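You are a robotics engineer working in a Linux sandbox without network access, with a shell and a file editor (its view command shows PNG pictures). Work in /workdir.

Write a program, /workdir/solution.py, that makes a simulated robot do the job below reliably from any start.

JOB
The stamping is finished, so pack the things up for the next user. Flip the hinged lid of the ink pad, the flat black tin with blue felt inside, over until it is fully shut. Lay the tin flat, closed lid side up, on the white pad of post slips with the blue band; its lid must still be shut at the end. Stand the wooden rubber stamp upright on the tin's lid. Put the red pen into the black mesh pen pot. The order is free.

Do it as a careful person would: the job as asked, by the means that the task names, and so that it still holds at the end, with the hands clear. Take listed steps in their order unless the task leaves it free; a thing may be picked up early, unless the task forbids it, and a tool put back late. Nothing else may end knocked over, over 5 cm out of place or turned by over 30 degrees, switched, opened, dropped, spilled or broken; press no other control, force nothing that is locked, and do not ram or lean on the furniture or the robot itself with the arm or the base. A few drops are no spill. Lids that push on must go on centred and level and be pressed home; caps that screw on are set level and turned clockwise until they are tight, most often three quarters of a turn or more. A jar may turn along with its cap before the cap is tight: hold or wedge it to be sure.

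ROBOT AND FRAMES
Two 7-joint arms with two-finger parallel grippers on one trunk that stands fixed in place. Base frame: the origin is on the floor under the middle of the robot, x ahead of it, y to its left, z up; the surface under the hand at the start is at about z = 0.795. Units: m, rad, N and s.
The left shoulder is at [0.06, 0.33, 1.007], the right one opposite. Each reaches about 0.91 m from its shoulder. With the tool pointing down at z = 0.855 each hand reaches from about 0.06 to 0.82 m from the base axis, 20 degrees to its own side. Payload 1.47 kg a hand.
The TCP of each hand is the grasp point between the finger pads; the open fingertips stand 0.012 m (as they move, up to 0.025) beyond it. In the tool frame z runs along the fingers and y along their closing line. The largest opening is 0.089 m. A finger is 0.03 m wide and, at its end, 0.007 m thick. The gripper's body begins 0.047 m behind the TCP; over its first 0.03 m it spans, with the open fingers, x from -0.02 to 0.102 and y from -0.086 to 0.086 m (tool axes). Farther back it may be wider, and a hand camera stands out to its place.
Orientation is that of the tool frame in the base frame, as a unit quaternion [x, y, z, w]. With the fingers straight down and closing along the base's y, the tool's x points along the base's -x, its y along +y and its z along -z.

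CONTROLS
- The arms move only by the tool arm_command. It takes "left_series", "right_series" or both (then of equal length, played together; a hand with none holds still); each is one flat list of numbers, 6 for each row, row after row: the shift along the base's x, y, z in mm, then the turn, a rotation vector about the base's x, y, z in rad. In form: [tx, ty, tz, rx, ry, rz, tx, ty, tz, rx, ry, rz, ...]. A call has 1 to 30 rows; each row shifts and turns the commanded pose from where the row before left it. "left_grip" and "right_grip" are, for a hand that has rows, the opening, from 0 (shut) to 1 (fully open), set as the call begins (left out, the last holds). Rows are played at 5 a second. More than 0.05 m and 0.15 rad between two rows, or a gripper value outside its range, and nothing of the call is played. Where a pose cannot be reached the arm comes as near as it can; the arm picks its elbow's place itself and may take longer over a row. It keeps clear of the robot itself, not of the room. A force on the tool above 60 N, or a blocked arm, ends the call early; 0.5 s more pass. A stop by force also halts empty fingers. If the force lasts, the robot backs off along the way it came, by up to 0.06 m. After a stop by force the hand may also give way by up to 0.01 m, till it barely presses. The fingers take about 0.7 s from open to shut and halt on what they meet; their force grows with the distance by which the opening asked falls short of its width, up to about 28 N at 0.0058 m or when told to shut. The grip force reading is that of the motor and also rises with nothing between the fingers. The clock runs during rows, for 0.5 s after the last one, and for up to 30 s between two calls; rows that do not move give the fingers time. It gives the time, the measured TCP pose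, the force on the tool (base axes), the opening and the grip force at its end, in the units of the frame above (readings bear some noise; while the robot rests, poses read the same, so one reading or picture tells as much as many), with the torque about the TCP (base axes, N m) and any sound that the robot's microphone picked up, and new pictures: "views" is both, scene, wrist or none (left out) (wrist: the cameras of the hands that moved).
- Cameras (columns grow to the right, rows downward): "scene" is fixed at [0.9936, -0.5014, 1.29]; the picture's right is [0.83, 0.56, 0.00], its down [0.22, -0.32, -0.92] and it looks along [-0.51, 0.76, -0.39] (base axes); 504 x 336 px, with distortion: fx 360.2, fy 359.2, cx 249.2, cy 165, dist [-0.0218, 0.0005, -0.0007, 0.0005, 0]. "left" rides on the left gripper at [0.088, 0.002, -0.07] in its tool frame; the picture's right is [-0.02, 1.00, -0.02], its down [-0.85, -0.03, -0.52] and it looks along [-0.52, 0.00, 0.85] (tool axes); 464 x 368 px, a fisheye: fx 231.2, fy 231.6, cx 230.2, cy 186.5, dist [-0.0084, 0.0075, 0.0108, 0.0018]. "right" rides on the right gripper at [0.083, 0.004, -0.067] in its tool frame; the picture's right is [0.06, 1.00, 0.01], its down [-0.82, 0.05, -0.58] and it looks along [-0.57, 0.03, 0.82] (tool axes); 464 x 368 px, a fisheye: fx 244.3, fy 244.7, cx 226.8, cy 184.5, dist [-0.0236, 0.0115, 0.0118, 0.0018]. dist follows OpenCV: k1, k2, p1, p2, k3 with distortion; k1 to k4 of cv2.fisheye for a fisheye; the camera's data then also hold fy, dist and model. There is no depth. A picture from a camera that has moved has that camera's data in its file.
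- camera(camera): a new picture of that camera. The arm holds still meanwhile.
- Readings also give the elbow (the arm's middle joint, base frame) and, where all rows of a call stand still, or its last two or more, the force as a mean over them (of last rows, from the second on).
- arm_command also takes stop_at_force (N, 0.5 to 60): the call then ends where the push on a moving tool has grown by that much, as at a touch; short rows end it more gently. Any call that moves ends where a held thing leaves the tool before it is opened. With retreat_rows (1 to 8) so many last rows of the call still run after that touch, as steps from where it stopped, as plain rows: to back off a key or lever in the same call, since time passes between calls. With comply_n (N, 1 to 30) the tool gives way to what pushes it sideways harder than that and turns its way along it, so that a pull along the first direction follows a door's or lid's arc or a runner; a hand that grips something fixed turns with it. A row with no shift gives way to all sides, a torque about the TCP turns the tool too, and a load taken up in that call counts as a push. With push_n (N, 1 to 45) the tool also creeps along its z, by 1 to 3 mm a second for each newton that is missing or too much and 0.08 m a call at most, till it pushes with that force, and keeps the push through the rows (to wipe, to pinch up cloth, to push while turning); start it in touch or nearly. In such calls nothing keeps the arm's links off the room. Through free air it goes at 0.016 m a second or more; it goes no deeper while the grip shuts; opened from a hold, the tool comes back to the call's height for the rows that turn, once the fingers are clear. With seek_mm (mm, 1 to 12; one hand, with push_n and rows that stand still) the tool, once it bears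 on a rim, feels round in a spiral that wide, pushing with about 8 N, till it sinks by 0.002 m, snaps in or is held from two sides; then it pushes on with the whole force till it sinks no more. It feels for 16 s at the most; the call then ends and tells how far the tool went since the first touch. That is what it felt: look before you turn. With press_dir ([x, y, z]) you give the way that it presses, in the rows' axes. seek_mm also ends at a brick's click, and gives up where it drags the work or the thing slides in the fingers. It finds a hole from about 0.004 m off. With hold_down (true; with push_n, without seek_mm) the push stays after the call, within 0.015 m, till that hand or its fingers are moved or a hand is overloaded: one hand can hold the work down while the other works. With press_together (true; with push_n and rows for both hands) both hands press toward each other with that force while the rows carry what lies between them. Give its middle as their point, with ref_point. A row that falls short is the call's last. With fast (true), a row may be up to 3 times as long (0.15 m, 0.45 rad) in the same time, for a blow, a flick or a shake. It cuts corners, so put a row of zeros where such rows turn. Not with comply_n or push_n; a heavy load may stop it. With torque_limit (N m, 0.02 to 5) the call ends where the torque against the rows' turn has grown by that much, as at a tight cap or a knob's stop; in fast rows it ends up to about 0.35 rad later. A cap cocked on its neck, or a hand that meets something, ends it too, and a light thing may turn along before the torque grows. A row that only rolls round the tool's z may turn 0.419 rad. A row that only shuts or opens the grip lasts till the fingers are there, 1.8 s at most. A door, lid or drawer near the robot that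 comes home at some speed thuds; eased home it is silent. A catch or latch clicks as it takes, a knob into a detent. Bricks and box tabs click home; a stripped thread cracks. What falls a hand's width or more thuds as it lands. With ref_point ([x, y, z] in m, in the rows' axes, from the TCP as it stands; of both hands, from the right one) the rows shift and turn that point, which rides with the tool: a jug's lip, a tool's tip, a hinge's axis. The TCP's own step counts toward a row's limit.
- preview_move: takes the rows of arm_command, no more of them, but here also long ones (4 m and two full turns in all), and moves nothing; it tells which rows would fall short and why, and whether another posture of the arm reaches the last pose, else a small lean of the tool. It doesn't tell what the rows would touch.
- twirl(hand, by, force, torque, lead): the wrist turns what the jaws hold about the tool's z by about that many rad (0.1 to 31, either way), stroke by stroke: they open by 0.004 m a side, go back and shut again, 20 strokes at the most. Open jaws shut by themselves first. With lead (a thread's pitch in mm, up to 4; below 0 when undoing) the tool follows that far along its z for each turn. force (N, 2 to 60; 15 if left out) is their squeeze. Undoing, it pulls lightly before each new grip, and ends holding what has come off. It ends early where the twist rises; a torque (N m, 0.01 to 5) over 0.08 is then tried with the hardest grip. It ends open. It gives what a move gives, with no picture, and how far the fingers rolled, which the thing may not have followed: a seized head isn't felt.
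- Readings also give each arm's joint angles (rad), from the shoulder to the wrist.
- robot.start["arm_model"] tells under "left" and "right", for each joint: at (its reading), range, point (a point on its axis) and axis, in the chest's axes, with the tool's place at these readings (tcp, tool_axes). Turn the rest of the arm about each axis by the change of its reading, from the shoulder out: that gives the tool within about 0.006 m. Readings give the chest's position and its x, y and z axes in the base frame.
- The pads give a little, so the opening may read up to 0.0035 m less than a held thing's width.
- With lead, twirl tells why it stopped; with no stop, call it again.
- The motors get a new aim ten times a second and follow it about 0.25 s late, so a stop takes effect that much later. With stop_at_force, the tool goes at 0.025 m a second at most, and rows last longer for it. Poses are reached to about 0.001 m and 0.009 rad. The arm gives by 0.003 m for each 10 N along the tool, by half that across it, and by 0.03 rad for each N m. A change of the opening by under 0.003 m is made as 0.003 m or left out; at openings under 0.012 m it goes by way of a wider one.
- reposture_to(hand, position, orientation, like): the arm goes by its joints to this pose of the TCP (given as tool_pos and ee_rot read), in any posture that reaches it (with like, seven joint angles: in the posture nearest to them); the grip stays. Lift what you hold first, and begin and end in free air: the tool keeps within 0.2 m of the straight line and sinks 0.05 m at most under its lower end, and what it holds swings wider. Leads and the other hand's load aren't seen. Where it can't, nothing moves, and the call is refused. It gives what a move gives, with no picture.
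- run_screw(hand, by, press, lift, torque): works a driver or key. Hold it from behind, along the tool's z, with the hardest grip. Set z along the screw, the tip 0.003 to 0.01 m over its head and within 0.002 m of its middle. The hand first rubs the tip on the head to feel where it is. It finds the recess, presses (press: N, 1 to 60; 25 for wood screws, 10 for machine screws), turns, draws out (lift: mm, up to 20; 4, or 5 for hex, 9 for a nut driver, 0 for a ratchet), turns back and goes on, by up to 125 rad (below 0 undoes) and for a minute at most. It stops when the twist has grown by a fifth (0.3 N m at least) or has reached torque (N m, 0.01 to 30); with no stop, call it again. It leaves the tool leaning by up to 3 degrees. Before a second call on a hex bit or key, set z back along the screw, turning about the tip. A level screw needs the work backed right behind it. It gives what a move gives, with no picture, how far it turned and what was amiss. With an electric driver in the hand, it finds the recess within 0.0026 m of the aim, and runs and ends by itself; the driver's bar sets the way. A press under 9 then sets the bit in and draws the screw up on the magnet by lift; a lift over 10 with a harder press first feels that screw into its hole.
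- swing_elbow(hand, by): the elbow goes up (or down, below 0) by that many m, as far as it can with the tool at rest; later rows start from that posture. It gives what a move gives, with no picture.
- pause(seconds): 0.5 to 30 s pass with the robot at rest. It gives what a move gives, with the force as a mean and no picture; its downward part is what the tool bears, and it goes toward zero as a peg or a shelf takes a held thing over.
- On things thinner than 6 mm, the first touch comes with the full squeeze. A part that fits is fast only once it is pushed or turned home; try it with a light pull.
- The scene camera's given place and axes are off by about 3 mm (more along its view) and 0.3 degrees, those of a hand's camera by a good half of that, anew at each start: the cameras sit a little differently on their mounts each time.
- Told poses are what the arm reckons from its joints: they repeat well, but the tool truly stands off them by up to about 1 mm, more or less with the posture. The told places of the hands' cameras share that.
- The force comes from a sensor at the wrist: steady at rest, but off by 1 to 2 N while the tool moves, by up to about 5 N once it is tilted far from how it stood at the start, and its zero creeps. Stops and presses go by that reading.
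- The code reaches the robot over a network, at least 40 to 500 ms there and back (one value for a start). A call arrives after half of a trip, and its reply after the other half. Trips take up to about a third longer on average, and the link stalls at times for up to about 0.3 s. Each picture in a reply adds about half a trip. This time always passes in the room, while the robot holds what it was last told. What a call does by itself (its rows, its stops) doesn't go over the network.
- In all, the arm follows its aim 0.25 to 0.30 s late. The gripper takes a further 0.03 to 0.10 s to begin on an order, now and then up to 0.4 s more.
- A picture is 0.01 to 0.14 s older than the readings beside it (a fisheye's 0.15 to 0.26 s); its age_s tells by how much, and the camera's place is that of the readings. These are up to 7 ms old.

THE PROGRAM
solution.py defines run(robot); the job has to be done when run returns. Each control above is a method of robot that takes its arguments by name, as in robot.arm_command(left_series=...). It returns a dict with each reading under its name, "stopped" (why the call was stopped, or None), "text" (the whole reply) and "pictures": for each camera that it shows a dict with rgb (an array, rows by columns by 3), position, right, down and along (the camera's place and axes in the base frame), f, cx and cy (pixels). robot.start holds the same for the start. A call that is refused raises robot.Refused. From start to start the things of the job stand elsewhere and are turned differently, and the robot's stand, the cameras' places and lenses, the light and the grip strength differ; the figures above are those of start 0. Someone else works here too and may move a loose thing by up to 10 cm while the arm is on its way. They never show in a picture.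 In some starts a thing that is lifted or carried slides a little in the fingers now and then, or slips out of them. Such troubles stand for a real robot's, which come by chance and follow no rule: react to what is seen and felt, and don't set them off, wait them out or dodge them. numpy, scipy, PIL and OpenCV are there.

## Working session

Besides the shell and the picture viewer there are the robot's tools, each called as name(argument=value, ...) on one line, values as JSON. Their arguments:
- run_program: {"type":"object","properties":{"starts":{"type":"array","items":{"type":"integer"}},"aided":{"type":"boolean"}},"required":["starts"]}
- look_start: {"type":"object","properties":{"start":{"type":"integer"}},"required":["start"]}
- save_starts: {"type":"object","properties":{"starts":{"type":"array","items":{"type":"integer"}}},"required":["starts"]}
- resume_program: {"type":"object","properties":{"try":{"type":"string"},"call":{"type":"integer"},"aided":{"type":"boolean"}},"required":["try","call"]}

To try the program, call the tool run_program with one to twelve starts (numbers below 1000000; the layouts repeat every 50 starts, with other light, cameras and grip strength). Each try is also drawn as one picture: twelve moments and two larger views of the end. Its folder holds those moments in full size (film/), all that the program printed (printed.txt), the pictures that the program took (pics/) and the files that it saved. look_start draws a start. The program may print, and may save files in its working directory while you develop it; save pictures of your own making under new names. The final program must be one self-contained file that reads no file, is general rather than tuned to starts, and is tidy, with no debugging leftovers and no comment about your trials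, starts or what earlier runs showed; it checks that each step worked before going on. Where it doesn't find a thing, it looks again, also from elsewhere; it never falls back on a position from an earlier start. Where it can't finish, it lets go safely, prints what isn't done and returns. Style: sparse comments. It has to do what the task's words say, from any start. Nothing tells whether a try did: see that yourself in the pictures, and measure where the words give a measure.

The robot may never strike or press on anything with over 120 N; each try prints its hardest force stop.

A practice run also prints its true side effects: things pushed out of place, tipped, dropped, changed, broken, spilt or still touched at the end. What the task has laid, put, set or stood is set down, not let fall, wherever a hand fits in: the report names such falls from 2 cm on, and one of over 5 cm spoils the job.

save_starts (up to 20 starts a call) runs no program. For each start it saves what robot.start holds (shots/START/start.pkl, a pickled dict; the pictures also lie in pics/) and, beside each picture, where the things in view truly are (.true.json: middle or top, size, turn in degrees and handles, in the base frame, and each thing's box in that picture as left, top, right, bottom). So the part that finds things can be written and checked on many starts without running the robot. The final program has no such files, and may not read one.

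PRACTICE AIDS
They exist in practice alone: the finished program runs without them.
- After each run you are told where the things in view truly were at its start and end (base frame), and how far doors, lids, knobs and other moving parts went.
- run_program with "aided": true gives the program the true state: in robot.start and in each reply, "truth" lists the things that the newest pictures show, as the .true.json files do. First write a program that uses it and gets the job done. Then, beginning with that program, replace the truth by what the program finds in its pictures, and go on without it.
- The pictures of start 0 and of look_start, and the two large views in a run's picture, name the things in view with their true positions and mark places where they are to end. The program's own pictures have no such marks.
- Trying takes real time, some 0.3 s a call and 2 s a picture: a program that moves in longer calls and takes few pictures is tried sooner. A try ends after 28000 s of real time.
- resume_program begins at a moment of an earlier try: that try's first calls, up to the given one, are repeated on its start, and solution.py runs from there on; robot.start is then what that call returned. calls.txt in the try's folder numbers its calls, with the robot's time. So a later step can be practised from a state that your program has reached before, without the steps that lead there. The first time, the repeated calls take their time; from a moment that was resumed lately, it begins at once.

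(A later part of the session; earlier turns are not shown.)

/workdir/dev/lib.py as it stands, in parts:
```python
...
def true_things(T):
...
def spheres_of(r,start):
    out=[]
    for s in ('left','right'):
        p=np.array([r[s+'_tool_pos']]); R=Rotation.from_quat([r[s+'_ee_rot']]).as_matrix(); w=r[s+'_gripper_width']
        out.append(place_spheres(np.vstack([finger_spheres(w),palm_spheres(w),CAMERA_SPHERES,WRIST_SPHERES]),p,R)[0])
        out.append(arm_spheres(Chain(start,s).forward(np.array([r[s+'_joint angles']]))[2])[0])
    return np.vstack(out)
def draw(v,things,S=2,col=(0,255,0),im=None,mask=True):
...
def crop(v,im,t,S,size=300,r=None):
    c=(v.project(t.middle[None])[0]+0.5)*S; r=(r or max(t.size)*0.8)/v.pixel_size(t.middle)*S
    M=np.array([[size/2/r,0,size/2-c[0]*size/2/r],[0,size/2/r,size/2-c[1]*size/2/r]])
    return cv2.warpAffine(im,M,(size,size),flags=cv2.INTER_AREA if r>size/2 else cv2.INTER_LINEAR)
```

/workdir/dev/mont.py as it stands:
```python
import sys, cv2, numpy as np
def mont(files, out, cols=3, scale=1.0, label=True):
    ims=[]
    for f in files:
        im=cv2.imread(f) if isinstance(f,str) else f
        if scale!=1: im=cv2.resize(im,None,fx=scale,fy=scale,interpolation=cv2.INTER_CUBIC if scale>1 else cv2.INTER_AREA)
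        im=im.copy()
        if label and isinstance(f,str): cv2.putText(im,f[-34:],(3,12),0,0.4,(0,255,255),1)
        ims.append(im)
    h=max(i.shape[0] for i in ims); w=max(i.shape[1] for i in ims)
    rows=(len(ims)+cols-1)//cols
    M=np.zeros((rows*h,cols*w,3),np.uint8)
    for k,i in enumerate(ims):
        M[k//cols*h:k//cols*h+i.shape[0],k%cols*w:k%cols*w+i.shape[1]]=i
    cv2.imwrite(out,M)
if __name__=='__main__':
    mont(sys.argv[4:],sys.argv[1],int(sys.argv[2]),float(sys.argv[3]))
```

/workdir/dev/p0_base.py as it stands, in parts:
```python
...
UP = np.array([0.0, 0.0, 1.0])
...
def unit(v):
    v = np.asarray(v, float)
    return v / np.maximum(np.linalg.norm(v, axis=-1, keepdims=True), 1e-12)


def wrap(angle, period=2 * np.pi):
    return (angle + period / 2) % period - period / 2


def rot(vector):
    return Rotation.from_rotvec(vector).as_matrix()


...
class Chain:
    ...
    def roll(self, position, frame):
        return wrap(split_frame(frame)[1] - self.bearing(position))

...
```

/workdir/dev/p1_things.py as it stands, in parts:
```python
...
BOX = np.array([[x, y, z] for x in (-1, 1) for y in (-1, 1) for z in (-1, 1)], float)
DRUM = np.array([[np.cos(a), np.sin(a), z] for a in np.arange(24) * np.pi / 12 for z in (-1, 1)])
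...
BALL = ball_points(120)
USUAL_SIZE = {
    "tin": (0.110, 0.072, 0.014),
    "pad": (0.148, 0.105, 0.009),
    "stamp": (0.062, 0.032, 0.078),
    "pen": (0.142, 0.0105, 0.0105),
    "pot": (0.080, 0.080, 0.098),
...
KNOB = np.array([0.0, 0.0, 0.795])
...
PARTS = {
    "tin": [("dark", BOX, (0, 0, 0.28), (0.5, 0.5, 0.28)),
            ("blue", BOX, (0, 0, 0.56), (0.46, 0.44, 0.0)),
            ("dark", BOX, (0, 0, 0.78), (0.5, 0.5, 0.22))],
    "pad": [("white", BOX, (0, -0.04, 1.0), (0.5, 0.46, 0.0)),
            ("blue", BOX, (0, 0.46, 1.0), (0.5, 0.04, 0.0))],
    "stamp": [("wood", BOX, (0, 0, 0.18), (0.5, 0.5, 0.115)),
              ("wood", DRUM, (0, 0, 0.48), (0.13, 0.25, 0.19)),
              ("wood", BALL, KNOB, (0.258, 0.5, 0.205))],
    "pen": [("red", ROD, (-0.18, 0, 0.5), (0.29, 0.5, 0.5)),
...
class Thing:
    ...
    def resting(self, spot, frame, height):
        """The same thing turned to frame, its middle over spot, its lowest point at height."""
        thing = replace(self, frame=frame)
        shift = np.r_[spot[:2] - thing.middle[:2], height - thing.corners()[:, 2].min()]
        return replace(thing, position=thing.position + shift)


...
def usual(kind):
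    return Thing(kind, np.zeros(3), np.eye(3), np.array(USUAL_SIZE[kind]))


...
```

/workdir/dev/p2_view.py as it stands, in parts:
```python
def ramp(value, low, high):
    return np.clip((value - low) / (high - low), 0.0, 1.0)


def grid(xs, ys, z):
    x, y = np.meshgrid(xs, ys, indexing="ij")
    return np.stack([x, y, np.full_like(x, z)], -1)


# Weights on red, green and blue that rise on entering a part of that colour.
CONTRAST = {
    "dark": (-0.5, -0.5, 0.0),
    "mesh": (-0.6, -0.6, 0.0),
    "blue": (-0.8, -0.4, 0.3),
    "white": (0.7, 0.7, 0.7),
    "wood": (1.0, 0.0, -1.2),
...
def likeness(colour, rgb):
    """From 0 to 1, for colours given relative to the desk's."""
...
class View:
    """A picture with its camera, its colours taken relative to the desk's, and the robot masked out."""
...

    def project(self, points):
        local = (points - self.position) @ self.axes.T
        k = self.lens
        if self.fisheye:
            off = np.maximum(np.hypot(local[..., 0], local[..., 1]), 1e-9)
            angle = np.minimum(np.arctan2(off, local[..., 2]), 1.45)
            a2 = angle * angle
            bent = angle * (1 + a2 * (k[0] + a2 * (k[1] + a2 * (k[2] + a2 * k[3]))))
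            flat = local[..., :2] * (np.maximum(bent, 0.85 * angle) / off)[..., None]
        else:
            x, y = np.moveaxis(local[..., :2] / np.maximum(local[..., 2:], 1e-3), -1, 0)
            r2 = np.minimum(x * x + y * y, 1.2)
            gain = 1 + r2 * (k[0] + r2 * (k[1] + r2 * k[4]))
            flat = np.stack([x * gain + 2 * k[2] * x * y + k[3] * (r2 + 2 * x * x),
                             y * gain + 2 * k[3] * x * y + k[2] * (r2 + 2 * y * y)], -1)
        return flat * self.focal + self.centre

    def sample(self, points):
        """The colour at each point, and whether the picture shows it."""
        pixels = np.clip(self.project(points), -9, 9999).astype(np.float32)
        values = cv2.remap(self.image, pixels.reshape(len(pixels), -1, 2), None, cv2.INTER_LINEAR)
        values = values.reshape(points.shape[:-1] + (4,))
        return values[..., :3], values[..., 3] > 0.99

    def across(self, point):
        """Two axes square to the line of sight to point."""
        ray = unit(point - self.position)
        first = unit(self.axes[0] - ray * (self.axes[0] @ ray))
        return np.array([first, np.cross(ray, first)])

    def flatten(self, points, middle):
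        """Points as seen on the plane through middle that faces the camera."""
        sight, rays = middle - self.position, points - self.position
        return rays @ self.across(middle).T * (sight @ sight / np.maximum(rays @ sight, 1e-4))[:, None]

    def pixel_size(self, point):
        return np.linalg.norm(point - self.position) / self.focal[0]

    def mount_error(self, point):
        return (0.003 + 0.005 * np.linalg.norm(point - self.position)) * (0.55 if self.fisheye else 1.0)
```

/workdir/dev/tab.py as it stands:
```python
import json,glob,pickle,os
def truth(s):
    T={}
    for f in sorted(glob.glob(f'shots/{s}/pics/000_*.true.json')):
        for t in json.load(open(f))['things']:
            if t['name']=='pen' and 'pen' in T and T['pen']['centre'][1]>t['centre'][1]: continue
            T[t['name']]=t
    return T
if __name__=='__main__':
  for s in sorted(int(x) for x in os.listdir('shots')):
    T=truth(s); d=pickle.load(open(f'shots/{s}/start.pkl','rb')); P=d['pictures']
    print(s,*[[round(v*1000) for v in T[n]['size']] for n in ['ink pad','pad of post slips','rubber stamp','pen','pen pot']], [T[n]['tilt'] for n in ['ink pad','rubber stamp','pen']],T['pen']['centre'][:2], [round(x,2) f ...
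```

View /workdir/view/a.png

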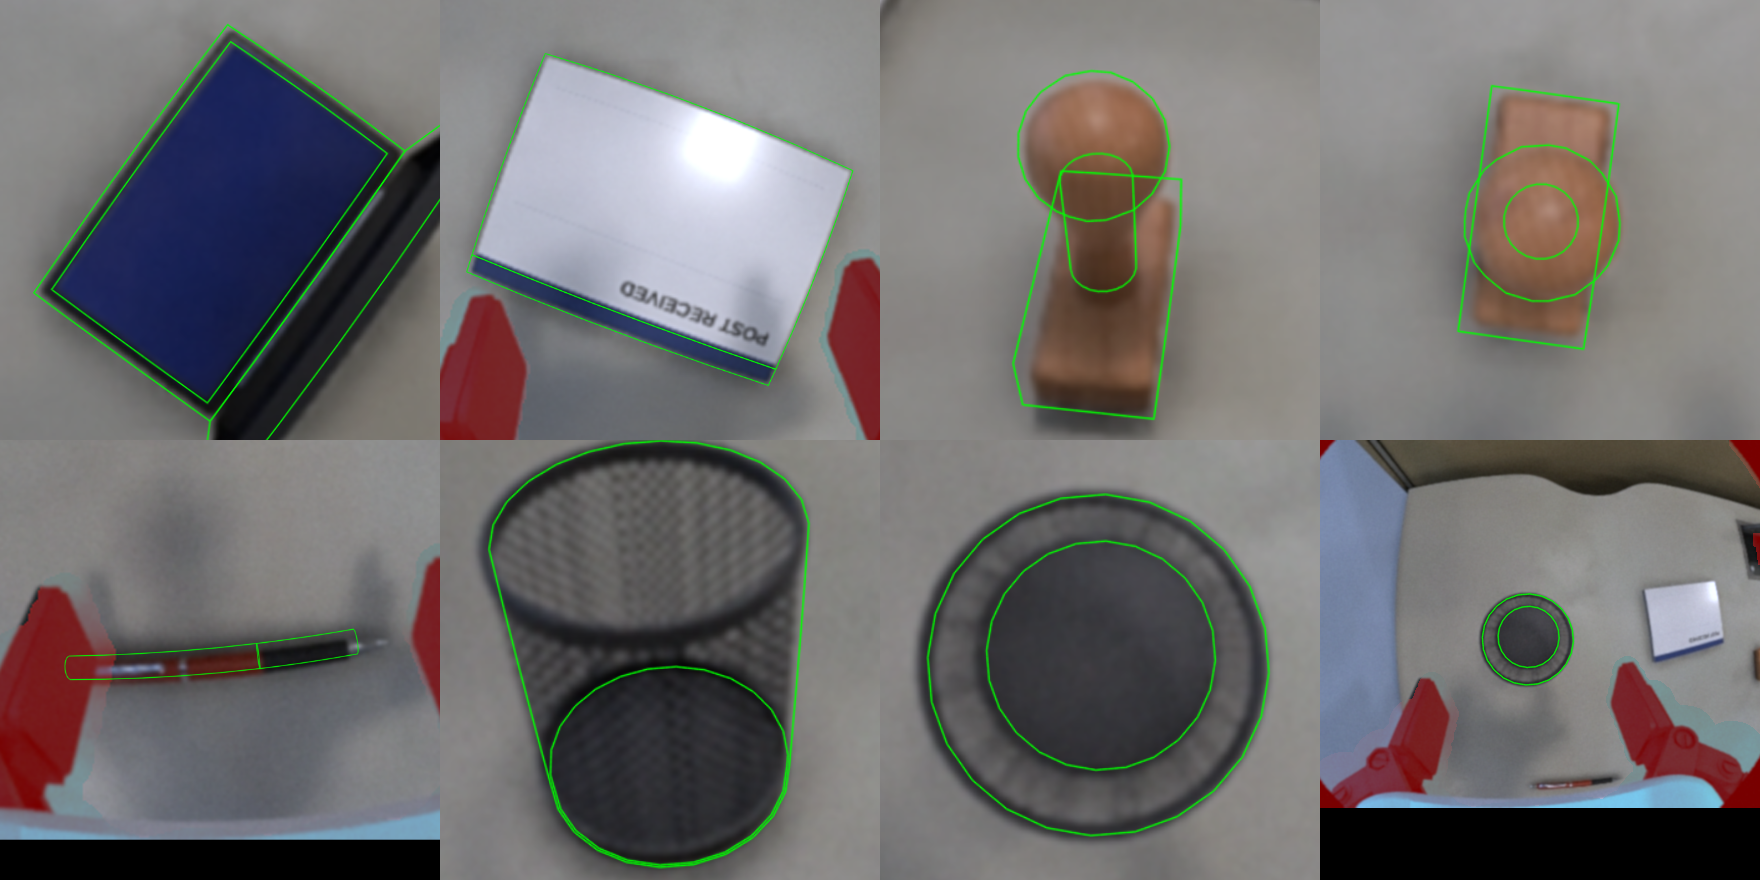

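```bash
cd /workdir; python3 - <<'E'
s=open('dev/p2_view.py').read()
s=s.replace('''    def project(self, points):''','''    def without(self, things):
        """This view with the given things masked out too."""
        view = copy.copy(self)
        mask = self.image[..., 3].copy()
        for thing in things:
            for _, points in thing.parts():
                flat = self.flatten(points, thing.middle)
                grown = flat[:, None] + DRUM[::6, :2] * (0.002 + self.mount_error(thing.middle))
                border = border_points(hull_of(grown.reshape(-1, 2)), 0.004)
                pixels = self.project(thing.middle + border @ self.across(thing.middle))
                cv2.fillPoly(mask, [np.clip(pixels, -3000, 3000).round().astype(np.int32)], 0)
        view.image = np.dstack([self.image[..., :3], mask])
        return view

    def project(self, points):''')
s=s.replace('''# Weights on red''','''def hull_order(flat):
    return cv2.convexHull((flat * 1000).astype(np.float32), returnPoints=False)[:, 0]


def hull_of(flat):
    return flat[hull_order(flat)]


def side_normals(hull):
    return unit((np.roll(hull, -1, 0) - hull)[:, ::-1] * [1, -1])


def outside_hull(points, hull):
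    normals = side_normals(hull)
    return (points @ normals.T - (hull * normals).sum(1)).max(-1)


def border_mix(hull, spacing):
    """Evenly spaced points round a hull, as weights on its corners, and the side that each lies on."""
    lengths = np.linalg.norm(np.roll(hull, -1, 0) - hull, axis=1)
    ends = np.cumsum(lengths)
    along = np.arange(min(spacing, ends[-1]) / 2, ends[-1], spacing)
    side = np.searchsorted(ends, along)
    share = ((ends[side] - along) / lengths[side])[:, None]
    corners = np.eye(len(hull))
    return share * corners[side] + (1 - share) * np.roll(corners, -1, 0)[side], side


def border_points(hull, spacing):
    return border_mix(hull, spacing)[0] @ hull


# Weights on red''')
open('dev/p2_view.py','w').write(s)
s=open('dev/p0_base.py').read()
open('dev/p0_base.py','w').write('import copy\n'+s)
s=open('dev/p1_things.py').read()
s=s.replace('''[("wood", BOX, (0, 0, 0.18), (0.5, 0.5, 0.115)),
              ("wood", DRUM, (0, 0, 0.48), (0.13, 0.25, 0.19)),
              ("wood", BALL, KNOB, (0.258, 0.5, 0.205))]''','''[("wood", BOX, (0, 0, 0.17), (0.48, 0.42, 0.095)),
              ("wood", DRUM, (0, 0, 0.48), (0.125, 0.24, 0.21)),
              ("wood", BALL, KNOB, (0.24, 0.465, 0.19))]''')
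open('dev/p1_things.py','w').write(s)
E
cat > dev/p3_find.py <<'E'


def spread(shift=0.02, rise=0.001, tilt=0.0, yaw=0.3, scale=0.08, shape=0.03, lid=0.3):
    """How far a fit may stray from its first guess, for each thing that it may alter."""
    return np.array([shift, shift, rise, tilt, tilt, yaw, scale, shape, shape, shape, lid])


def altered(thing, change):
    size = thing.size * np.exp(change[6] + change[7:10])
    if thing.kind == "pot":
        size[1] = size[0]
    return replace(thing, position=thing.position + change[:3], frame=rot(change[3:6]) @ thing.frame,
                   size=size, lid=thing.lid + change[10] * (thing.lid > 0.2))


def outline(thing, view, middle):
    """Points of the thing's outline, as weights on its corners, with their normals and contrasts."""
    parts = [(colour, view.flatten(points, middle)) for colour, points in thing.parts()]
    orders = [hull_order(flat) for _, flat in parts]
    starts = np.cumsum([0] + [len(flat) for _, flat in parts])
    pixel = view.pixel_size(middle)
    mixes, normals, contrasts = [], [], []
    for index, (colour, flat) in enumerate(parts):
        if (thing.kind, colour) == ("tin", "blue"):
            continue
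        hull = flat[orders[index]]
        weights, side = border_mix(hull, max(0.003, 1.5 * pixel))
        keep = np.ones(len(side), bool)
        for other, (other_colour, other_flat) in enumerate(parts):
            if other != index and (other_colour == colour or colour == "blue"):
                keep &= outside_hull(weights @ hull, other_flat[orders[other]]) > pixel
        mix = np.zeros((keep.sum(), starts[-1]))
        mix[:, starts[index] + orders[index]] = weights[keep]
        mixes.append(mix)
        normals.append(side_normals(hull)[side[keep]])
        contrasts.append(np.tile(CONTRAST[colour], (keep.sum(), 1)))
    return np.vstack(mixes), np.vstack(normals), np.vstack(contrasts)


def find_edges(view, middle, points, normals, contrasts, reach):
    """For outline points: how far out the picture's edge lies, how clear it is, and whether it is in sight."""
    pixel = view.pixel_size(middle)
    step = max(pixel / 2, 0.0003)
    count = int(max(reach, 2.5 * pixel) / step)
    offsets = np.arange(-count - 3, count + 4) * step
    flat = points[:, None] + offsets[:, None] * normals[:, None]
    rgb, seen = view.sample(middle + flat @ view.across(middle))
    profile = np.einsum("ntc,nc->nt", np.minimum(rgb, 1.8), contrasts)
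    response = (profile[:, :-6] - profile[:, 6:]) * (seen[:, :-6] & seen[:, 6:])
    offsets = offsets[3:-3]
    peaks = response * (response >= np.roll(response, 1, 1)) * (response >= np.roll(response, -1, 1))
    best = (peaks * np.exp(-0.7 * (offsets / offsets[-1]) ** 2))[:, 1:-1].argmax(1) + 1
    rows = np.arange(len(best))
    before, peak, after = (response[rows, best + k] for k in (-1, 0, 1))
    fine = np.clip((after - before) / np.maximum(4 * peak - 2 * before - 2 * after, 1e-6), -0.5, 0.5)
    in_sight = seen[:, count:count + 7].all(1)
    return offsets[best] + fine * step, ramp(peaks[rows, best], 0.05, 0.14) * in_sight, in_sight


def paint(thing, view, middle, cell, half):
    """Masks of the thing's colours on a grid that faces the camera."""
    labels = np.zeros((2 * half + 1, 2 * half + 1), np.uint8)
    colours = list(dict.fromkeys(part[0] for part in PARTS[thing.kind]))
    for colour, points in thing.parts():
        hull = hull_of(view.flatten(points, middle)) / cell + half
        cv2.fillConvexPoly(labels, (hull * 16).round().astype(np.int32), colours.index(colour) + 1, shift=4)
    return {colour: (labels == index + 1).astype(np.uint8) for index, colour in enumerate(colours)}


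def patch(view, middle, cell, half, offset=0.0):
    steps = np.arange(-half, half + 1) * cell
    return view.sample(middle + (np.stack(np.meshgrid(steps, steps), -1) + offset) @ view.across(middle))


def view_weight(view, point):
    return 0.002 / (view.pixel_size(point) + 0.001)


def colour_match(thing, views, offsets):
    """How well the least convincing of the thing's colours shows where it should."""
    cell, half = 0.0015, int(thing.size.max() / 0.0015)
    totals = {}
    for view, offset in zip(views, offsets):
        rgb, seen = patch(view, thing.middle, cell, half, offset)
        for colour, mask in paint(thing, view, thing.middle, cell, half).items():
            inside = rgb[(cv2.erode(mask, np.ones((3, 3))) > 0) & seen]
            if colour == "white":
                inside = inside * 1.2
            sums = np.array([likeness(colour, inside).sum(), len(inside)])
            totals[colour] = totals.get(colour, [7.0, 10.0]) + view_weight(view, thing.middle) ** 2 * sums
    return min(good / count for good, count in totals.values())


def fit(guess, views, freedom, reach=0.012):
    """Pulls the guess's outline onto the edges in the pictures; the result's score tells how well it fits."""
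    middle, count = guess.middle, len(freedom)
    views = [view for view in views if patch(view, middle, guess.size.max() / 10, 5)[1].mean() > 0.08]
    if not views:
        return replace(guess, score=0.0)
    errors = np.array([view.mount_error(middle) for view in views])
    state = np.zeros(count + 2 * len(views))
    for share in (1.0, 1.0, 0.7, 0.5, 0.35, 0.25, 0.25):
        thing = altered(guess, state[:count] * freedom)
        nudged = [altered(guess, (state[:count] + 0.01 * nudge) * freedom) for nudge in np.eye(count)]
        corners = [np.vstack([points for _, points in each.parts()]) for each in [thing] + nudged]
        offsets = state[count:].reshape(-1, 2) * errors[:, None]
        matrix, pull = np.eye(len(state)), -state
        agreed, sighted, coverage = 0.0, 1e-6, 0.0
        for index, view in enumerate(views):
            mix, normals, contrasts = outline(thing, view, middle)
            points = np.array([mix @ view.flatten(each, middle) for each in corners]) + offsets[index]
            gap, clear, in_sight = find_edges(view, middle, points[0], normals, contrasts,
                                              share * (reach + errors[index]))
            jac = np.zeros((len(gap), len(state)))
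            jac[:, :count] = ((points[1:] - points[0]) * normals).sum(2).T / 0.01
            jac[:, count + 2 * index:count + 2 * index + 2] = normals * errors[index]
            noise = 0.0007 + 0.6 * view.pixel_size(middle)
            weight = clear / (1 + (gap / max(noise, 0.5 * share * reach)) ** 2) ** 2 / noise ** 2
            matrix += jac.T @ (jac * weight[:, None])
            pull += jac.T @ (gap * weight)
            agreed += view_weight(view, middle) * (clear * ramp(-np.abs(gap), -2 * noise, -noise)).mean()
            sighted += view_weight(view, middle) * in_sight.mean()
            coverage += in_sight.mean()
        state += np.linalg.solve(matrix, pull)
    thing = altered(guess, state[:count] * freedom)
    likely = ramp(-np.abs(state[2:]).max(), -7.0, -3.5)
    colour = ramp(colour_match(thing, views, offsets), 0.1, 0.6)
    return replace(thing, score=float(agreed / sighted * colour * likely * ramp(coverage, 0.1, 0.3)))


def match(shapes, views, spot, radius):
    """The few of these shapes that best match the pictures when slid about near spot, in their places."""
    cell, kind = 0.003, shapes[0].kind
    middle = spot + UP * np.mean([shape.middle[2] for shape in shapes])
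    half = int(max(np.linalg.norm(shape.corners() + spot - middle, axis=1).max() for shape in shapes) / cell) + 7
    slide = int(radius / cell)
    steps = np.arange(-slide, slide + 1) * cell
    shifts = grid(steps, steps, 0.0).reshape(-1, 3)
    shifts = shifts[np.linalg.norm(shifts, axis=1) <= slide * cell]
    scores = np.zeros((len(shapes), len(shifts)))
    for view in views:
        rgb, seen = patch(view, middle, cell, half + slide)
        if seen.mean() < 0.1:
            continue
        if kind == "pad":
            rgb = rgb / np.clip(np.median(rgb[seen], 0), 0.8, 1.25)
        maps = {part[0]: ((likeness(part[0], rgb) - 0.5) * seen).astype(np.float32) for part in PARTS[kind]}
        columns, rows = (shifts @ view.across(middle).T / cell + slide).round().astype(int).T
        for index, shape in enumerate(shapes):
            masks = paint(replace(shape, position=shape.position + spot), view, middle, cell, half)
            for colour, mask in masks.items():
                if colour == "mesh" or (kind, colour) == ("tin", "dark"):
                    mask = sum(masks.values())
                ring = cv2.dilate(mask, np.ones((7, 7))) - mask
                if mask.sum() > 4:
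                    kernel = (mask / mask.sum() - ring / ring.sum()).astype(np.float32)
                    response = cv2.matchTemplate(maps[colour], kernel, cv2.TM_CCORR)[rows, columns]
                    scores[index] += view_weight(view, middle) * min(1, mask.sum() / 100) * (response - 0.25)
    best = np.argsort(-scores.max(1))[:3]
    return [replace(shapes[i], position=shapes[i].position + spot + shifts[scores[i].argmax()], score=scores[i].max())
            for i in best]


AREA_X, AREA_Y = np.arange(0.1, 1.06, 0.005), np.arange(-0.95, 0.85, 0.005)
# Colours that give a thing away, each with its height and the radius of its blob.
BLOBS = {
    "tin": [("dark", 0.01, 0.035), ("blue", 0.01, 0.03)],
    "pad": [("white", 0.009, 0.045), ("blue", 0.009, 0.06)],
    "stamp": [("wood", 0.02, 0.015), ("wood", 0.06, 0.015)],
    "pen": [("red", 0.005, 0.015)],
    "pot": [("dark", 0.005, 0.03), ("mesh", 0.07, 0.03)],
}


def blob_spots(kind, views, desk, count, near=None):
    response = 0.0
    for colour, height, radius in BLOBS[kind]:
        points = grid(AREA_X, AREA_Y, desk + height)
        total, weights = 0.0, 0.2
        for view in views:
            rgb, seen = view.sample(points)
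            weight = seen / np.linalg.norm(points - view.position, axis=-1)
            total, weights = total + weight * likeness(colour, rgb), weights + weight
        inner, outer = (cv2.GaussianBlur(total / weights, (0, 0), k * radius / 0.005) for k in (0.6, 1.5))
        response = response + inner - outer
    if near is not None:
        response = response * (np.linalg.norm(points[..., :2] - near[:2], axis=-1) < 0.16)
    spots = []
    while len(spots) < count and response.max() > 0.015:
        spots.append(points.reshape(-1, 3)[response.argmax()] * [1, 1, 0])
        response[np.linalg.norm(points[..., :2] - spots[-1][:2], axis=-1) < 0.07] = 0
    return spots


def desk_height(views):
    """The height of the plane on which the pictures agree best."""
    def agreement(height):
        points = grid(AREA_X[30:-20], AREA_Y[30:-40], height)
        details = []
        for view in views:
            rgb, seen = view.sample(points)
            shade = np.log(rgb + 0.2)
            shade = np.dstack([shade[..., 1], 3 * (shade[..., 0] - shade[..., 2])])
            detail = cv2.GaussianBlur(shade, (0, 0), 1.0) - cv2.GaussianBlur(shade, (0, 0), 3.0)
            details.append(np.tanh(4 * detail) * cv2.erode(seen.astype(np.uint8), np.ones((9, 9)))[..., None])
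        return (sum(details) ** 2).sum() - sum((detail ** 2).sum() for detail in details)

    rough = max(np.arange(0.58, 0.93, 0.01), key=agreement)
    return max(rough + np.arange(-0.008, 0.009, 0.002), key=agreement)


def turned(thing, count):
    return [thing.resting(np.zeros(3), rot(UP * yaw) @ thing.frame, 0.0)
            for yaw in np.arange(count) * 2 * np.pi / count]


def resting_shapes(thing):
    """The ways in which a thing may rest on a level surface."""
    thing = replace(thing, frame=np.eye(3))
    if thing.kind == "tin":
        return [shape for lid in (0.0, 1.25, 1.6, 2.1, 3.1) for shape in turned(replace(thing, lid=lid), 24)]
    if thing.kind == "stamp":
        frames = (np.eye(3), rot([np.pi / 2, 0, 0]), rot([0, np.pi / 2 + 0.33, 0]))
        return [shape for frame in frames for shape in turned(replace(thing, frame=frame), 20)][10:]
    return turned(thing, {"pad": 36, "pen": 48, "pot": 1}[thing.kind])


def search(model, views, spots, support, freedom):
    """The best fit of the model near any of the spots; support gives the height of what lies at a spot."""
    shapes = resting_shapes(model)
    radius = 0.03 if model.kind in ("stamp", "pot") else 0.055
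    guesses = [guess for spot in spots for guess in match(shapes, views, spot + UP * support(spot), radius)]
    guesses = sorted(guesses, key=lambda guess: -guess.score)[:6]
    fits = [fit(guess.resting(guess.middle, guess.frame, support(guess.middle)), views, freedom) for guess in guesses]
    return max(fits, key=lambda thing: thing.score, default=replace(model, score=0.0))
E
cat > dev/t3.py <<'E'
exec(open('dev/lib.py').read())
from multiprocessing import Pool
cv2.setNumThreads(1)
def err(f,t):
    per=2*np.pi if f.kind in('pen','pad') or f.lid>0.2 else np.pi
    return f"{f.kind} {f.score:.2f} d{np.linalg.norm(f.middle[:2]-t.middle[:2])*1000:3.0f} y{0 if f.kind=='pot' else np.degrees(wrap(f.yaw-t.yaw,per)):3.0f} s{(f.size.max()/t.size.max()-1)*100:3.0f}"+(f" l{np.degrees(f.lid-t.lid):3.0f}" if f.kind=='tin' else '')
def one(s):
    st=pickle.load(open(f'shots/{s}/start.pkl','rb')); T=true_things(truth(s))
    t0=time.time()
    sp=spheres_of(st,st); V=[View(p,sp,0.75) for p in st['pictures'].values()]
    z=desk_height(V); zt=T['tin'].position[2]
    o=f"{s:2d} dz {(z-zt)*1000:3.0f} {time.time()-t0:.1f}s"
    for k in USUAL_SIZE:
        f=search(usual(k),V,blob_spots(k,V,z,4),lambda p:z,spread(rise=0.005))
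        o+=" | "+err(f,T[k])
    return o+f" {time.time()-t0:.0f}s"
with Pool(2) as p:
    for o in p.imap(one,[int(a) for a in sys.argv[1:]] or sorted(int(x) for x in os.listdir('shots'))): print(o,flush=True)
E
OMP_NUM_THREADS=1 python3 dev/t3.py
```

```text
 0 dz   3 0.5s | tin 0.99 d  2 y -0 s -1 l -0 | pad 0.62 d  4 y -0 s  1 | stamp 0.62 d  4 y  1 s -2 | pen 0.69 d  5 y -0 s -7 | pot 0.96 d  4 y  0 s -0 4s
 1 dz   8 0.5s | tin 1.00 d  3 y  0 s -2 l  0 | pad 0.32 d  4 y -0 s -0 | stamp 0.42 d  3 y  1 s  3 | pen 0.79 d  4 y  0 s -3 | pot 0.84 d  7 y  0 s -1 5s
 2 dz   1 0.5s | tin 1.00 d  4 y  0 s -0 l  0 | pad 0.31 d  5 y  0 s  1 | stamp 0.70 d  4 y -0 s  6 | pen 0.93 d  8 y -1 s-14 | pot 0.79 d  5 y  0 s -7 5s
 3 dz   6 0.5s | tin 0.94 d  4 y  0 s -1 l -1 | pad 0.61 d  1 y -0 s -0 | stamp 0.79 d  2 y  1 s  3 | pen 0.63 d  4 y -1 s -8 | pot 0.94 d  1 y  0 s -1 5s
 4 dz   8 0.4s | tin 1.00 d  2 y  0 s -2 l  1 | pad 0.45 d  1 y -0 s -1 | stamp 1.00 d  2 y  1 s  1 | pen 0.86 d  5 y -0 s -8 | pot 0.93 d  5 y  0 s -2 5s
 5 dz   5 0.5s | tin 1.00 d  1 y -0 s -3 l  2 | pad 0.51 d  2 y -0 s -0 | stamp 1.00 d  1 y  0 s  2 | pen 0.96 d  4 y -1 s-10 | pot 0.97 d  9 y  0 s -4 5s
 6 dz   4 0.5s | tin 1.00 d  2 y -0 s -1 l  2 | pad 0.26 d1017 y-108 s-10 | stamp 0.74 d  3 y  1 s  2 | pen 0.84 d  4 y  0 s -6 | pot 0.95 d  7 y  0 s -2 4s
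 7 dz   3 0.5s | tin 0.88 d  2 y  0 s -2 l -1 | pad 0.14 d  3 y -0 s -0 | stamp 0.84 d  2 y  1 s  2 | pen 0.37 d  4 y -1 s -5 | pot 0.93 d  2 y  0 s -0 5s
 8 dz  -2 0.5s | tin 0.99 d  5 y  0 s -1 l  2 | pad 0.88 d  1 y  0 s  0 | stamp 0.33 d  2 y  1 s  3 | pen 0.95 d  6 y -0 s -7 | pot 0.96 d  6 y  0 s -4 5s
 9 dz   3 0.5s | tin 1.00 d  4 y  1 s -1 l  0 | pad 0.60 d  1 y  1 s  0 | stamp 0.99 d  2 y  0 s  2 | pen 0.97 d  4 y  1 s -5 | pot 0.92 d  3 y  0 s -1 5s
10 dz   1 0.5s | tin 0.99 d  0 y  0 s -2 l  1 | pad 0.16 d890 y 49 s-14 | stamp 0.77 d  1 y -0 s  2 | pen 0.93 d  4 y  0 s -5 | pot 0.69 d  4 y  0 s -5 5s
11 dz   7 0.5s | tin 1.00 d  4 y  0 s -1 l -1 | pad 0.53 d834 y157 s-14 | stamp 0.93 d  1 y -3 s -3 | pen 0.42 d  4 y -1 s -5 | pot 0.88 d  4 y  0 s  1 5s
12 dz   3 0.5s | tin 0.98 d  1 y -0 s -2 l  0 | pad 0.52 d  2 y  1 s -1 | stamp 0.55 d  2 y  0 s  4 | pen 0.65 d  5 y -1 s -5 | pot 0.94 d  6 y  0 s -2 5s
13 dz   3 0.5s | tin 0.96 d  3 y  0 s -1 l -0 | pad 0.36 d748 y137 s-15 | stamp 0.95 d  2 y -1 s  5 | pen 0.94 d  3 y -1 s -8 | pot 0.95 d  1 y  0 s -1 4s
14 dz   1 0.5s | tin 1.00 d  3 y -0 s -1 l -1 | pad 0.65 d  2 y -0 s -1 | stamp 1.00 d  4 y  1 s  2 | pen 0.94 d  8 y -0 s -2 | pot 0.94 d  2 y  0 s -2 5s
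15 dz   1 0.5s | tin 0.93 d  4 y  0 s  0 l  0 | pad 0.45 d  3 y  0 s  1 | stamp 1.00 d  2 y  1 s  3 | pen 0.97 d  2 y  0 s -5 | pot 0.96 d  0 y  0 s -1 5s
16 dz   7 0.5s | tin 1.00 d  1 y  0 s -1 l  1 | pad 0.77 d  5 y -0 s  0 | stamp 0.62 d  8 y  1 s  2 | pen 0.95 d  7 y  0 s -7 | pot 0.93 d  3 y  0 s -0 5s
17 dz   9 0.5s | tin 0.96 d  4 y -1 s -2 l -1 | pad 0.00 d 10 y  0 s  0 | stamp 1.00 d 10 y  1 s  1 | pen 0.51 d  9 y -2 s -8 | pot 0.85 d 12 y  0 s -4 5s
18 dz  -1 0.5s | tin 1.00 d  3 y  0 s -1 l -0 | pad 0.56 d  2 y  0 s -0 | stamp 0.42 d  3 y  1 s  2 | pen 0.63 d  5 y  1 s -4 | pot 0.90 d  5 y  0 s -2 4s
19 dz   8 0.5s | tin 1.00 d  4 y  0 s -2 l  0 | pad 0.99 d  1 y -0 s -0 | stamp 0.98 d  1 y  0 s  4 | pen 0.92 d  4 y -1 s-10 | pot 0.94 d  1 y  0 s -2 5s
20 dz   2 0.5s | tin 0.96 d  2 y -0 s  0 l -0 | pad 0.04 d  1 y -0 s  0 | stamp 0.36 d  1 y  0 s  2 | pen 0.74 d  4 y -1 s -9 | pot 0.89 d  3 y  0 s -0 5s
21 dz  13 0.5s | tin 1.00 d  1 y -0 s -3 l  1 | pad 0.00 d 13 y-180 s -1 | stamp 0.95 d  4 y -0 s  3 | pen 0.95 d  7 y -0 s-12 | pot 0.56 d 20 y  0 s -8 5s
22 dz   8 0.5s | tin 1.00 d  1 y -0 s -0 l -1 | pad 0.81 d  2 y -0 s -0 | stamp 0.99 d  1 y -0 s  3 | pen 0.96 d  4 y  1 s-10 | pot 0.96 d  3 y  0 s -1 5s
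23 dz   7 0.5s | tin 0.94 d  5 y -1 s -1 l  2 | pad 0.61 d  1 y  0 s  0 | stamp 0.94 d  5 y  1 s  3 | pen 0.98 d  8 y -0 s-10 | pot 0.93 d  5 y  0 s  1 5s
24 dz   1 0.5s | tin 1.00 d  4 y -0 s -1 l -0 | pad 0.93 d  3 y -0 s  1 | stamp 0.37 d  3 y  0 s  2 | pen 0.73 d  6 y -0 s -6 | pot 0.92 d  4 y  0 s -1 5s
25 dz   8 0.6s | tin 0.95 d  9 y -0 s -2 l -1 | pad 0.43 d  3 y -0 s  0 | stamp 0.65 d  3 y  1 s  0 | pen 0.97 d  9 y  1 s-11 | pot 0.97 d  6 y  0 s -2 5s
26 dz  11 0.4s | tin 1.00 d  3 y -1 s -2 l  0 | pad 0.60 d  2 y -0 s -1 | stamp 1.00 d  2 y -0 s  1 | pen 0.77 d 12 y  0 s -9 | pot 0.96 d 14 y  0 s -4 5s
27 dz   6 0.5s | tin 1.00 d  3 y  0 s -2 l -0 | pad 0.02 d  3 y  0 s -0 | stamp 0.73 d  2 y -1 s  3 | pen 0.97 d  6 y  0 s -8 | pot 0.96 d  2 y  0 s  0 5s
28 dz   3 0.5s | tin 1.00 d  2 y -0 s -2 l -0 | pad 0.30 d  3 y  0 s -1 | stamp 0.98 d  3 y  0 s  2 | pen 0.97 d  3 y  0 s-11 | pot 0.93 d  2 y  0 s  0 5s
29 dz  -1 0.5s | tin 0.98 d  2 y  1 s -1 l -0 | pad 0.06 d724 y 65 s 13 | stamp 0.99 d  2 y -1 s  4 | pen 0.70 d  5 y  1 s -7 | pot 0.96 d  2 y  0 s -2 5s
30 dz   5 0.7s | tin 1.00 d  4 y -0 s -1 l  1 | pad 0.50 d  3 y  0 s  0 | stamp 0.39 d  5 y  0 s -8 | pen 0.90 d  2 y  0 s -4 | pot 0.93 d  4 y  0 s -1 6s
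31 dz   1 0.6s | tin 1.00 d  4 y -0 s -1 l -1 | pad 0.21 d  2 y -0 s  1 | stamp 0.98 d  3 y  0 s  4 | pen 0.84 d  3 y -1 s -7 | pot 0.97 d  4 y  0 s -3 6s
32 dz   7 0.6s | tin 0.98 d  4 y -0 s -1 l  1 | pad 0.24 d  5 y -0 s  0 | stamp 0.97 d  4 y  1 s  3 | pen 0.44 d  5 y -1 s -8 | pot 0.95 d  7 y  0 s -0 5s
33 dz   5 0.5s | tin 0.96 d  6 y  0 s -2 l -0 | pad 0.32 d976 y166 s-16 | stamp 1.00 d  9 y -0 s  3 | pen 0.96 d  7 y  0 s -7 | pot 0.93 d  8 y  0 s -0 5s
34 dz   5 0.5s | tin 1.00 d  9 y -0 s -1 l  1 | pad 0.24 d  6 y -0 s  1 | stamp 0.99 d  4 y -0 s  3 | pen 0.96 d  6 y -0 s -3 | pot 0.90 d  5 y  0 s  1 5s
35 dz  10 0.5s | tin 0.99 d  3 y  0 s -2 l -0 | pad 0.24 d757 y-98 s-17 | stamp 1.00 d  5 y -0 s  1 | pen 0.84 d 10 y  0 s-10 | pot 0.93 d  9 y  0 s -1 5s
50 dz   7 0.5s | tin 0.99 d  3 y  0 s -1 l  0 | pad 0.44 d  3 y -0 s  1 | stamp 0.94 d  4 y -0 s  3 | pen 0.82 d  2 y  0 s -7 | pot 0.94 d 11 y  0 s -0 5s
51 dz   2 0.5s | tin 1.00 d  4 y  0 s -2 l  0 | pad 0.20 d646 y-166 s-15 | stamp 0.59 d  4 y  1 s  0 | pen 0.96 d  3 y  0 s -9 | pot 0.95 d  3 y  0 s -1 5s
52 dz  13 0.5s | tin 1.00 d  4 y -0 s -2 l  1 | pad 0.38 d765 y-47 s-13 | stamp 1.00 d  4 y  0 s  2 | pen 0.19 d 13 y -2 s-14 | pot 0.91 d 14 y  0 s -1 5s
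53 dz   2 0.5s | tin 0.55 d307 y -2 s -1 l-94 | pad 0.18 d  5 y -0 s -0 | stamp 0.37 d  3 y  1 s  3 | pen 0.67 d  4 y -2 s -9 | pot 0.94 d  4 y  0 s -0 5s
```

```bash
cd /workdir; cat > dev/t4.py <<'E'
exec(open('dev/lib.py').read())
from collections import defaultdict
D=defaultdict(list); ims=[]; ims2=[]
for s in sorted(int(x) for x in os.listdir('shots')):
    st=pickle.load(open(f'shots/{s}/start.pkl','rb')); T=true_things(truth(s))
    sp=spheres_of(st,st); V=[View(p,sp,T['tin'].position[2]) for p in st['pictures'].values()]
    for k,t in T.items():
        for vi,v in enumerate(V):
            if patch(v,t.middle,t.size.max()/10,5)[1].mean()<0.95 or v.pixel_size(t.middle)>0.0028: continue
            f=fit(t,[v],spread(0.03,0.03,0,0.001,0.001,0.001,0.001),0.004)
            rgb,seen=patch(v,f.middle,0.0015,100)
            for c,m in paint(f,v,f.middle,0.0015,100).items():
                I=rgb[(cv2.erode(m,np.ones((3,3)))>0)&seen]
                if len(I)>10:
                    r,g,b=np.median(np.log(I+0.05)-np.log(1.05),0); D[k,c].append([r,g,b,r-g,g-b,r-b,likeness(c,I).mean()])
                    if k=='pad' and c=='blue' and likeness(c,I).mean()<0.15: ims.append(crop(v,draw(v,[f],4),f,4,220,0.1))
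                    if k in('stamp','pen') and c!='dark' and likeness(c,I).mean()<0.25: ims2.append(crop(v,draw(v,[],4),f,4,220,0.08))
np.set_printoptions(precision=2)
for k,v in D.items():
    print(k,len(v),'r g b r-g g-b r-b like'); print(np.percentile(v,[0,5,50,95,100],axis=0))
mont(ims[:16]+ims2[:8],'view/a.png',8)
E
python3 dev/t4.py
```

```text
('tin', 'dark') 83 r g b r-g g-b r-b like
[[-2.25 -2.26 -2.04 -0.12 -0.33 -0.38  0.42]
 [-2.02 -1.95 -1.79 -0.07 -0.24 -0.29  0.79]
 [-1.43 -1.41 -1.36 -0.   -0.08 -0.07  0.98]
 [-0.77 -0.75 -0.68  0.04  0.03  0.04  1.  ]
 [-0.36 -0.36 -0.36  0.05  0.09  0.09  1.  ]]
('tin', 'blue') 80 r g b r-g g-b r-b like
[[-1.88 -1.63 -0.93 -0.49 -0.89 -1.25  0.25]
 [-1.58 -1.28 -0.65 -0.31 -0.81 -1.09  0.83]
 [-1.2  -1.02 -0.41 -0.16 -0.6  -0.75  0.99]
 [-0.88 -0.77 -0.21 -0.07 -0.41 -0.52  1.  ]
 [-0.67 -0.61 -0.06 -0.02 -0.27 -0.29  1.  ]]
('pad', 'white') 61 r g b r-g g-b r-b like
[[ 0.    0.01  0.06 -0.09 -0.1  -0.14  0.09]
 [ 0.06  0.07  0.08 -0.06 -0.09 -0.11  0.35]
 [ 0.24  0.26  0.28 -0.01 -0.03 -0.04  0.93]
 [ 0.37  0.37  0.43  0.02  0.01  0.    0.99]
 [ 0.41  0.42  0.48  0.02  0.05  0.02  1.  ]]
('pad', 'blue') 61 r g b r-g g-b r-b like
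[[-1.01 -0.91 -0.55 -0.18 -0.43 -0.52  0.  ]
 [-0.9  -0.81 -0.52 -0.13 -0.36 -0.47  0.  ]
 [-0.56 -0.49 -0.28 -0.07 -0.22 -0.29  0.23]
 [-0.1  -0.09  0.06  0.01 -0.04 -0.06  0.73]
 [ 0.33  0.36  0.43  0.03  0.03  0.05  0.79]]
('stamp', 'wood') 96 r g b r-g g-b r-b like
[[-0.58 -0.81 -1.17  0.12  0.14  0.28  0.06]
 [-0.51 -0.73 -1.1   0.17  0.15  0.35  0.18]
 [-0.32 -0.54 -0.82  0.22  0.27  0.5   0.58]
 [-0.15 -0.34 -0.56  0.28  0.45  0.7   0.86]
 [-0.09 -0.26 -0.48  0.33  0.51  0.74  0.91]]
('pen', 'red') 61 r g b r-g g-b r-b like
[[-0.56 -1.09 -1.24  0.16 -0.25  0.11  0.11]
 [-0.5  -1.05 -1.04  0.22 -0.12  0.21  0.17]
 [-0.32 -0.8  -0.77  0.48 -0.01  0.43  0.63]
 [-0.18 -0.49 -0.46  0.71  0.1   0.74  0.92]
 [-0.15 -0.36 -0.32  0.79  0.15  0.87  0.96]]
('pen', 'dark') 61 r g b r-g g-b r-b like
[[-1.32 -1.34 -1.31 -0.15 -0.09 -0.24  0.06]
 [-1.17 -1.23 -1.28  0.01 -0.05 -0.01  0.36]
 [-0.91 -0.97 -0.95  0.06  0.    0.07  0.88]
 [-0.28 -0.4  -0.4   0.24  0.04  0.23  0.98]
 [ 0.11  0.26  0.35  0.38  0.1   0.38  0.99]]
('pot', 'mesh') 43 r g b r-g g-b r-b like
[[-1.09 -1.09 -1.04 -0.02 -0.05 -0.05  0.67]
 [-0.7  -0.71 -0.71 -0.01 -0.04 -0.05  0.72]
 [-0.51 -0.52 -0.52  0.    0.01  0.01  0.95]
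 [-0.3  -0.3  -0.3   0.02  0.03  0.04  1.  ]
 [-0.26 -0.26 -0.28  0.04  0.04  0.05  1.  ]]
('pot', 'dark') 43 r g b r-g g-b r-b like
[[-1.59 -1.61 -1.6  -0.13 -0.15 -0.28  0.22]
 [-1.5  -1.51 -1.45 -0.09 -0.12 -0.19  0.63]
 [-1.24 -1.23 -1.18  0.   -0.03 -0.02  1.  ]
 [-0.79 -0.79 -0.8   0.03  0.03  0.05  1.  ]
 [ 0.08  0.17  0.31  0.04  0.06  0.06  1.  ]]
```

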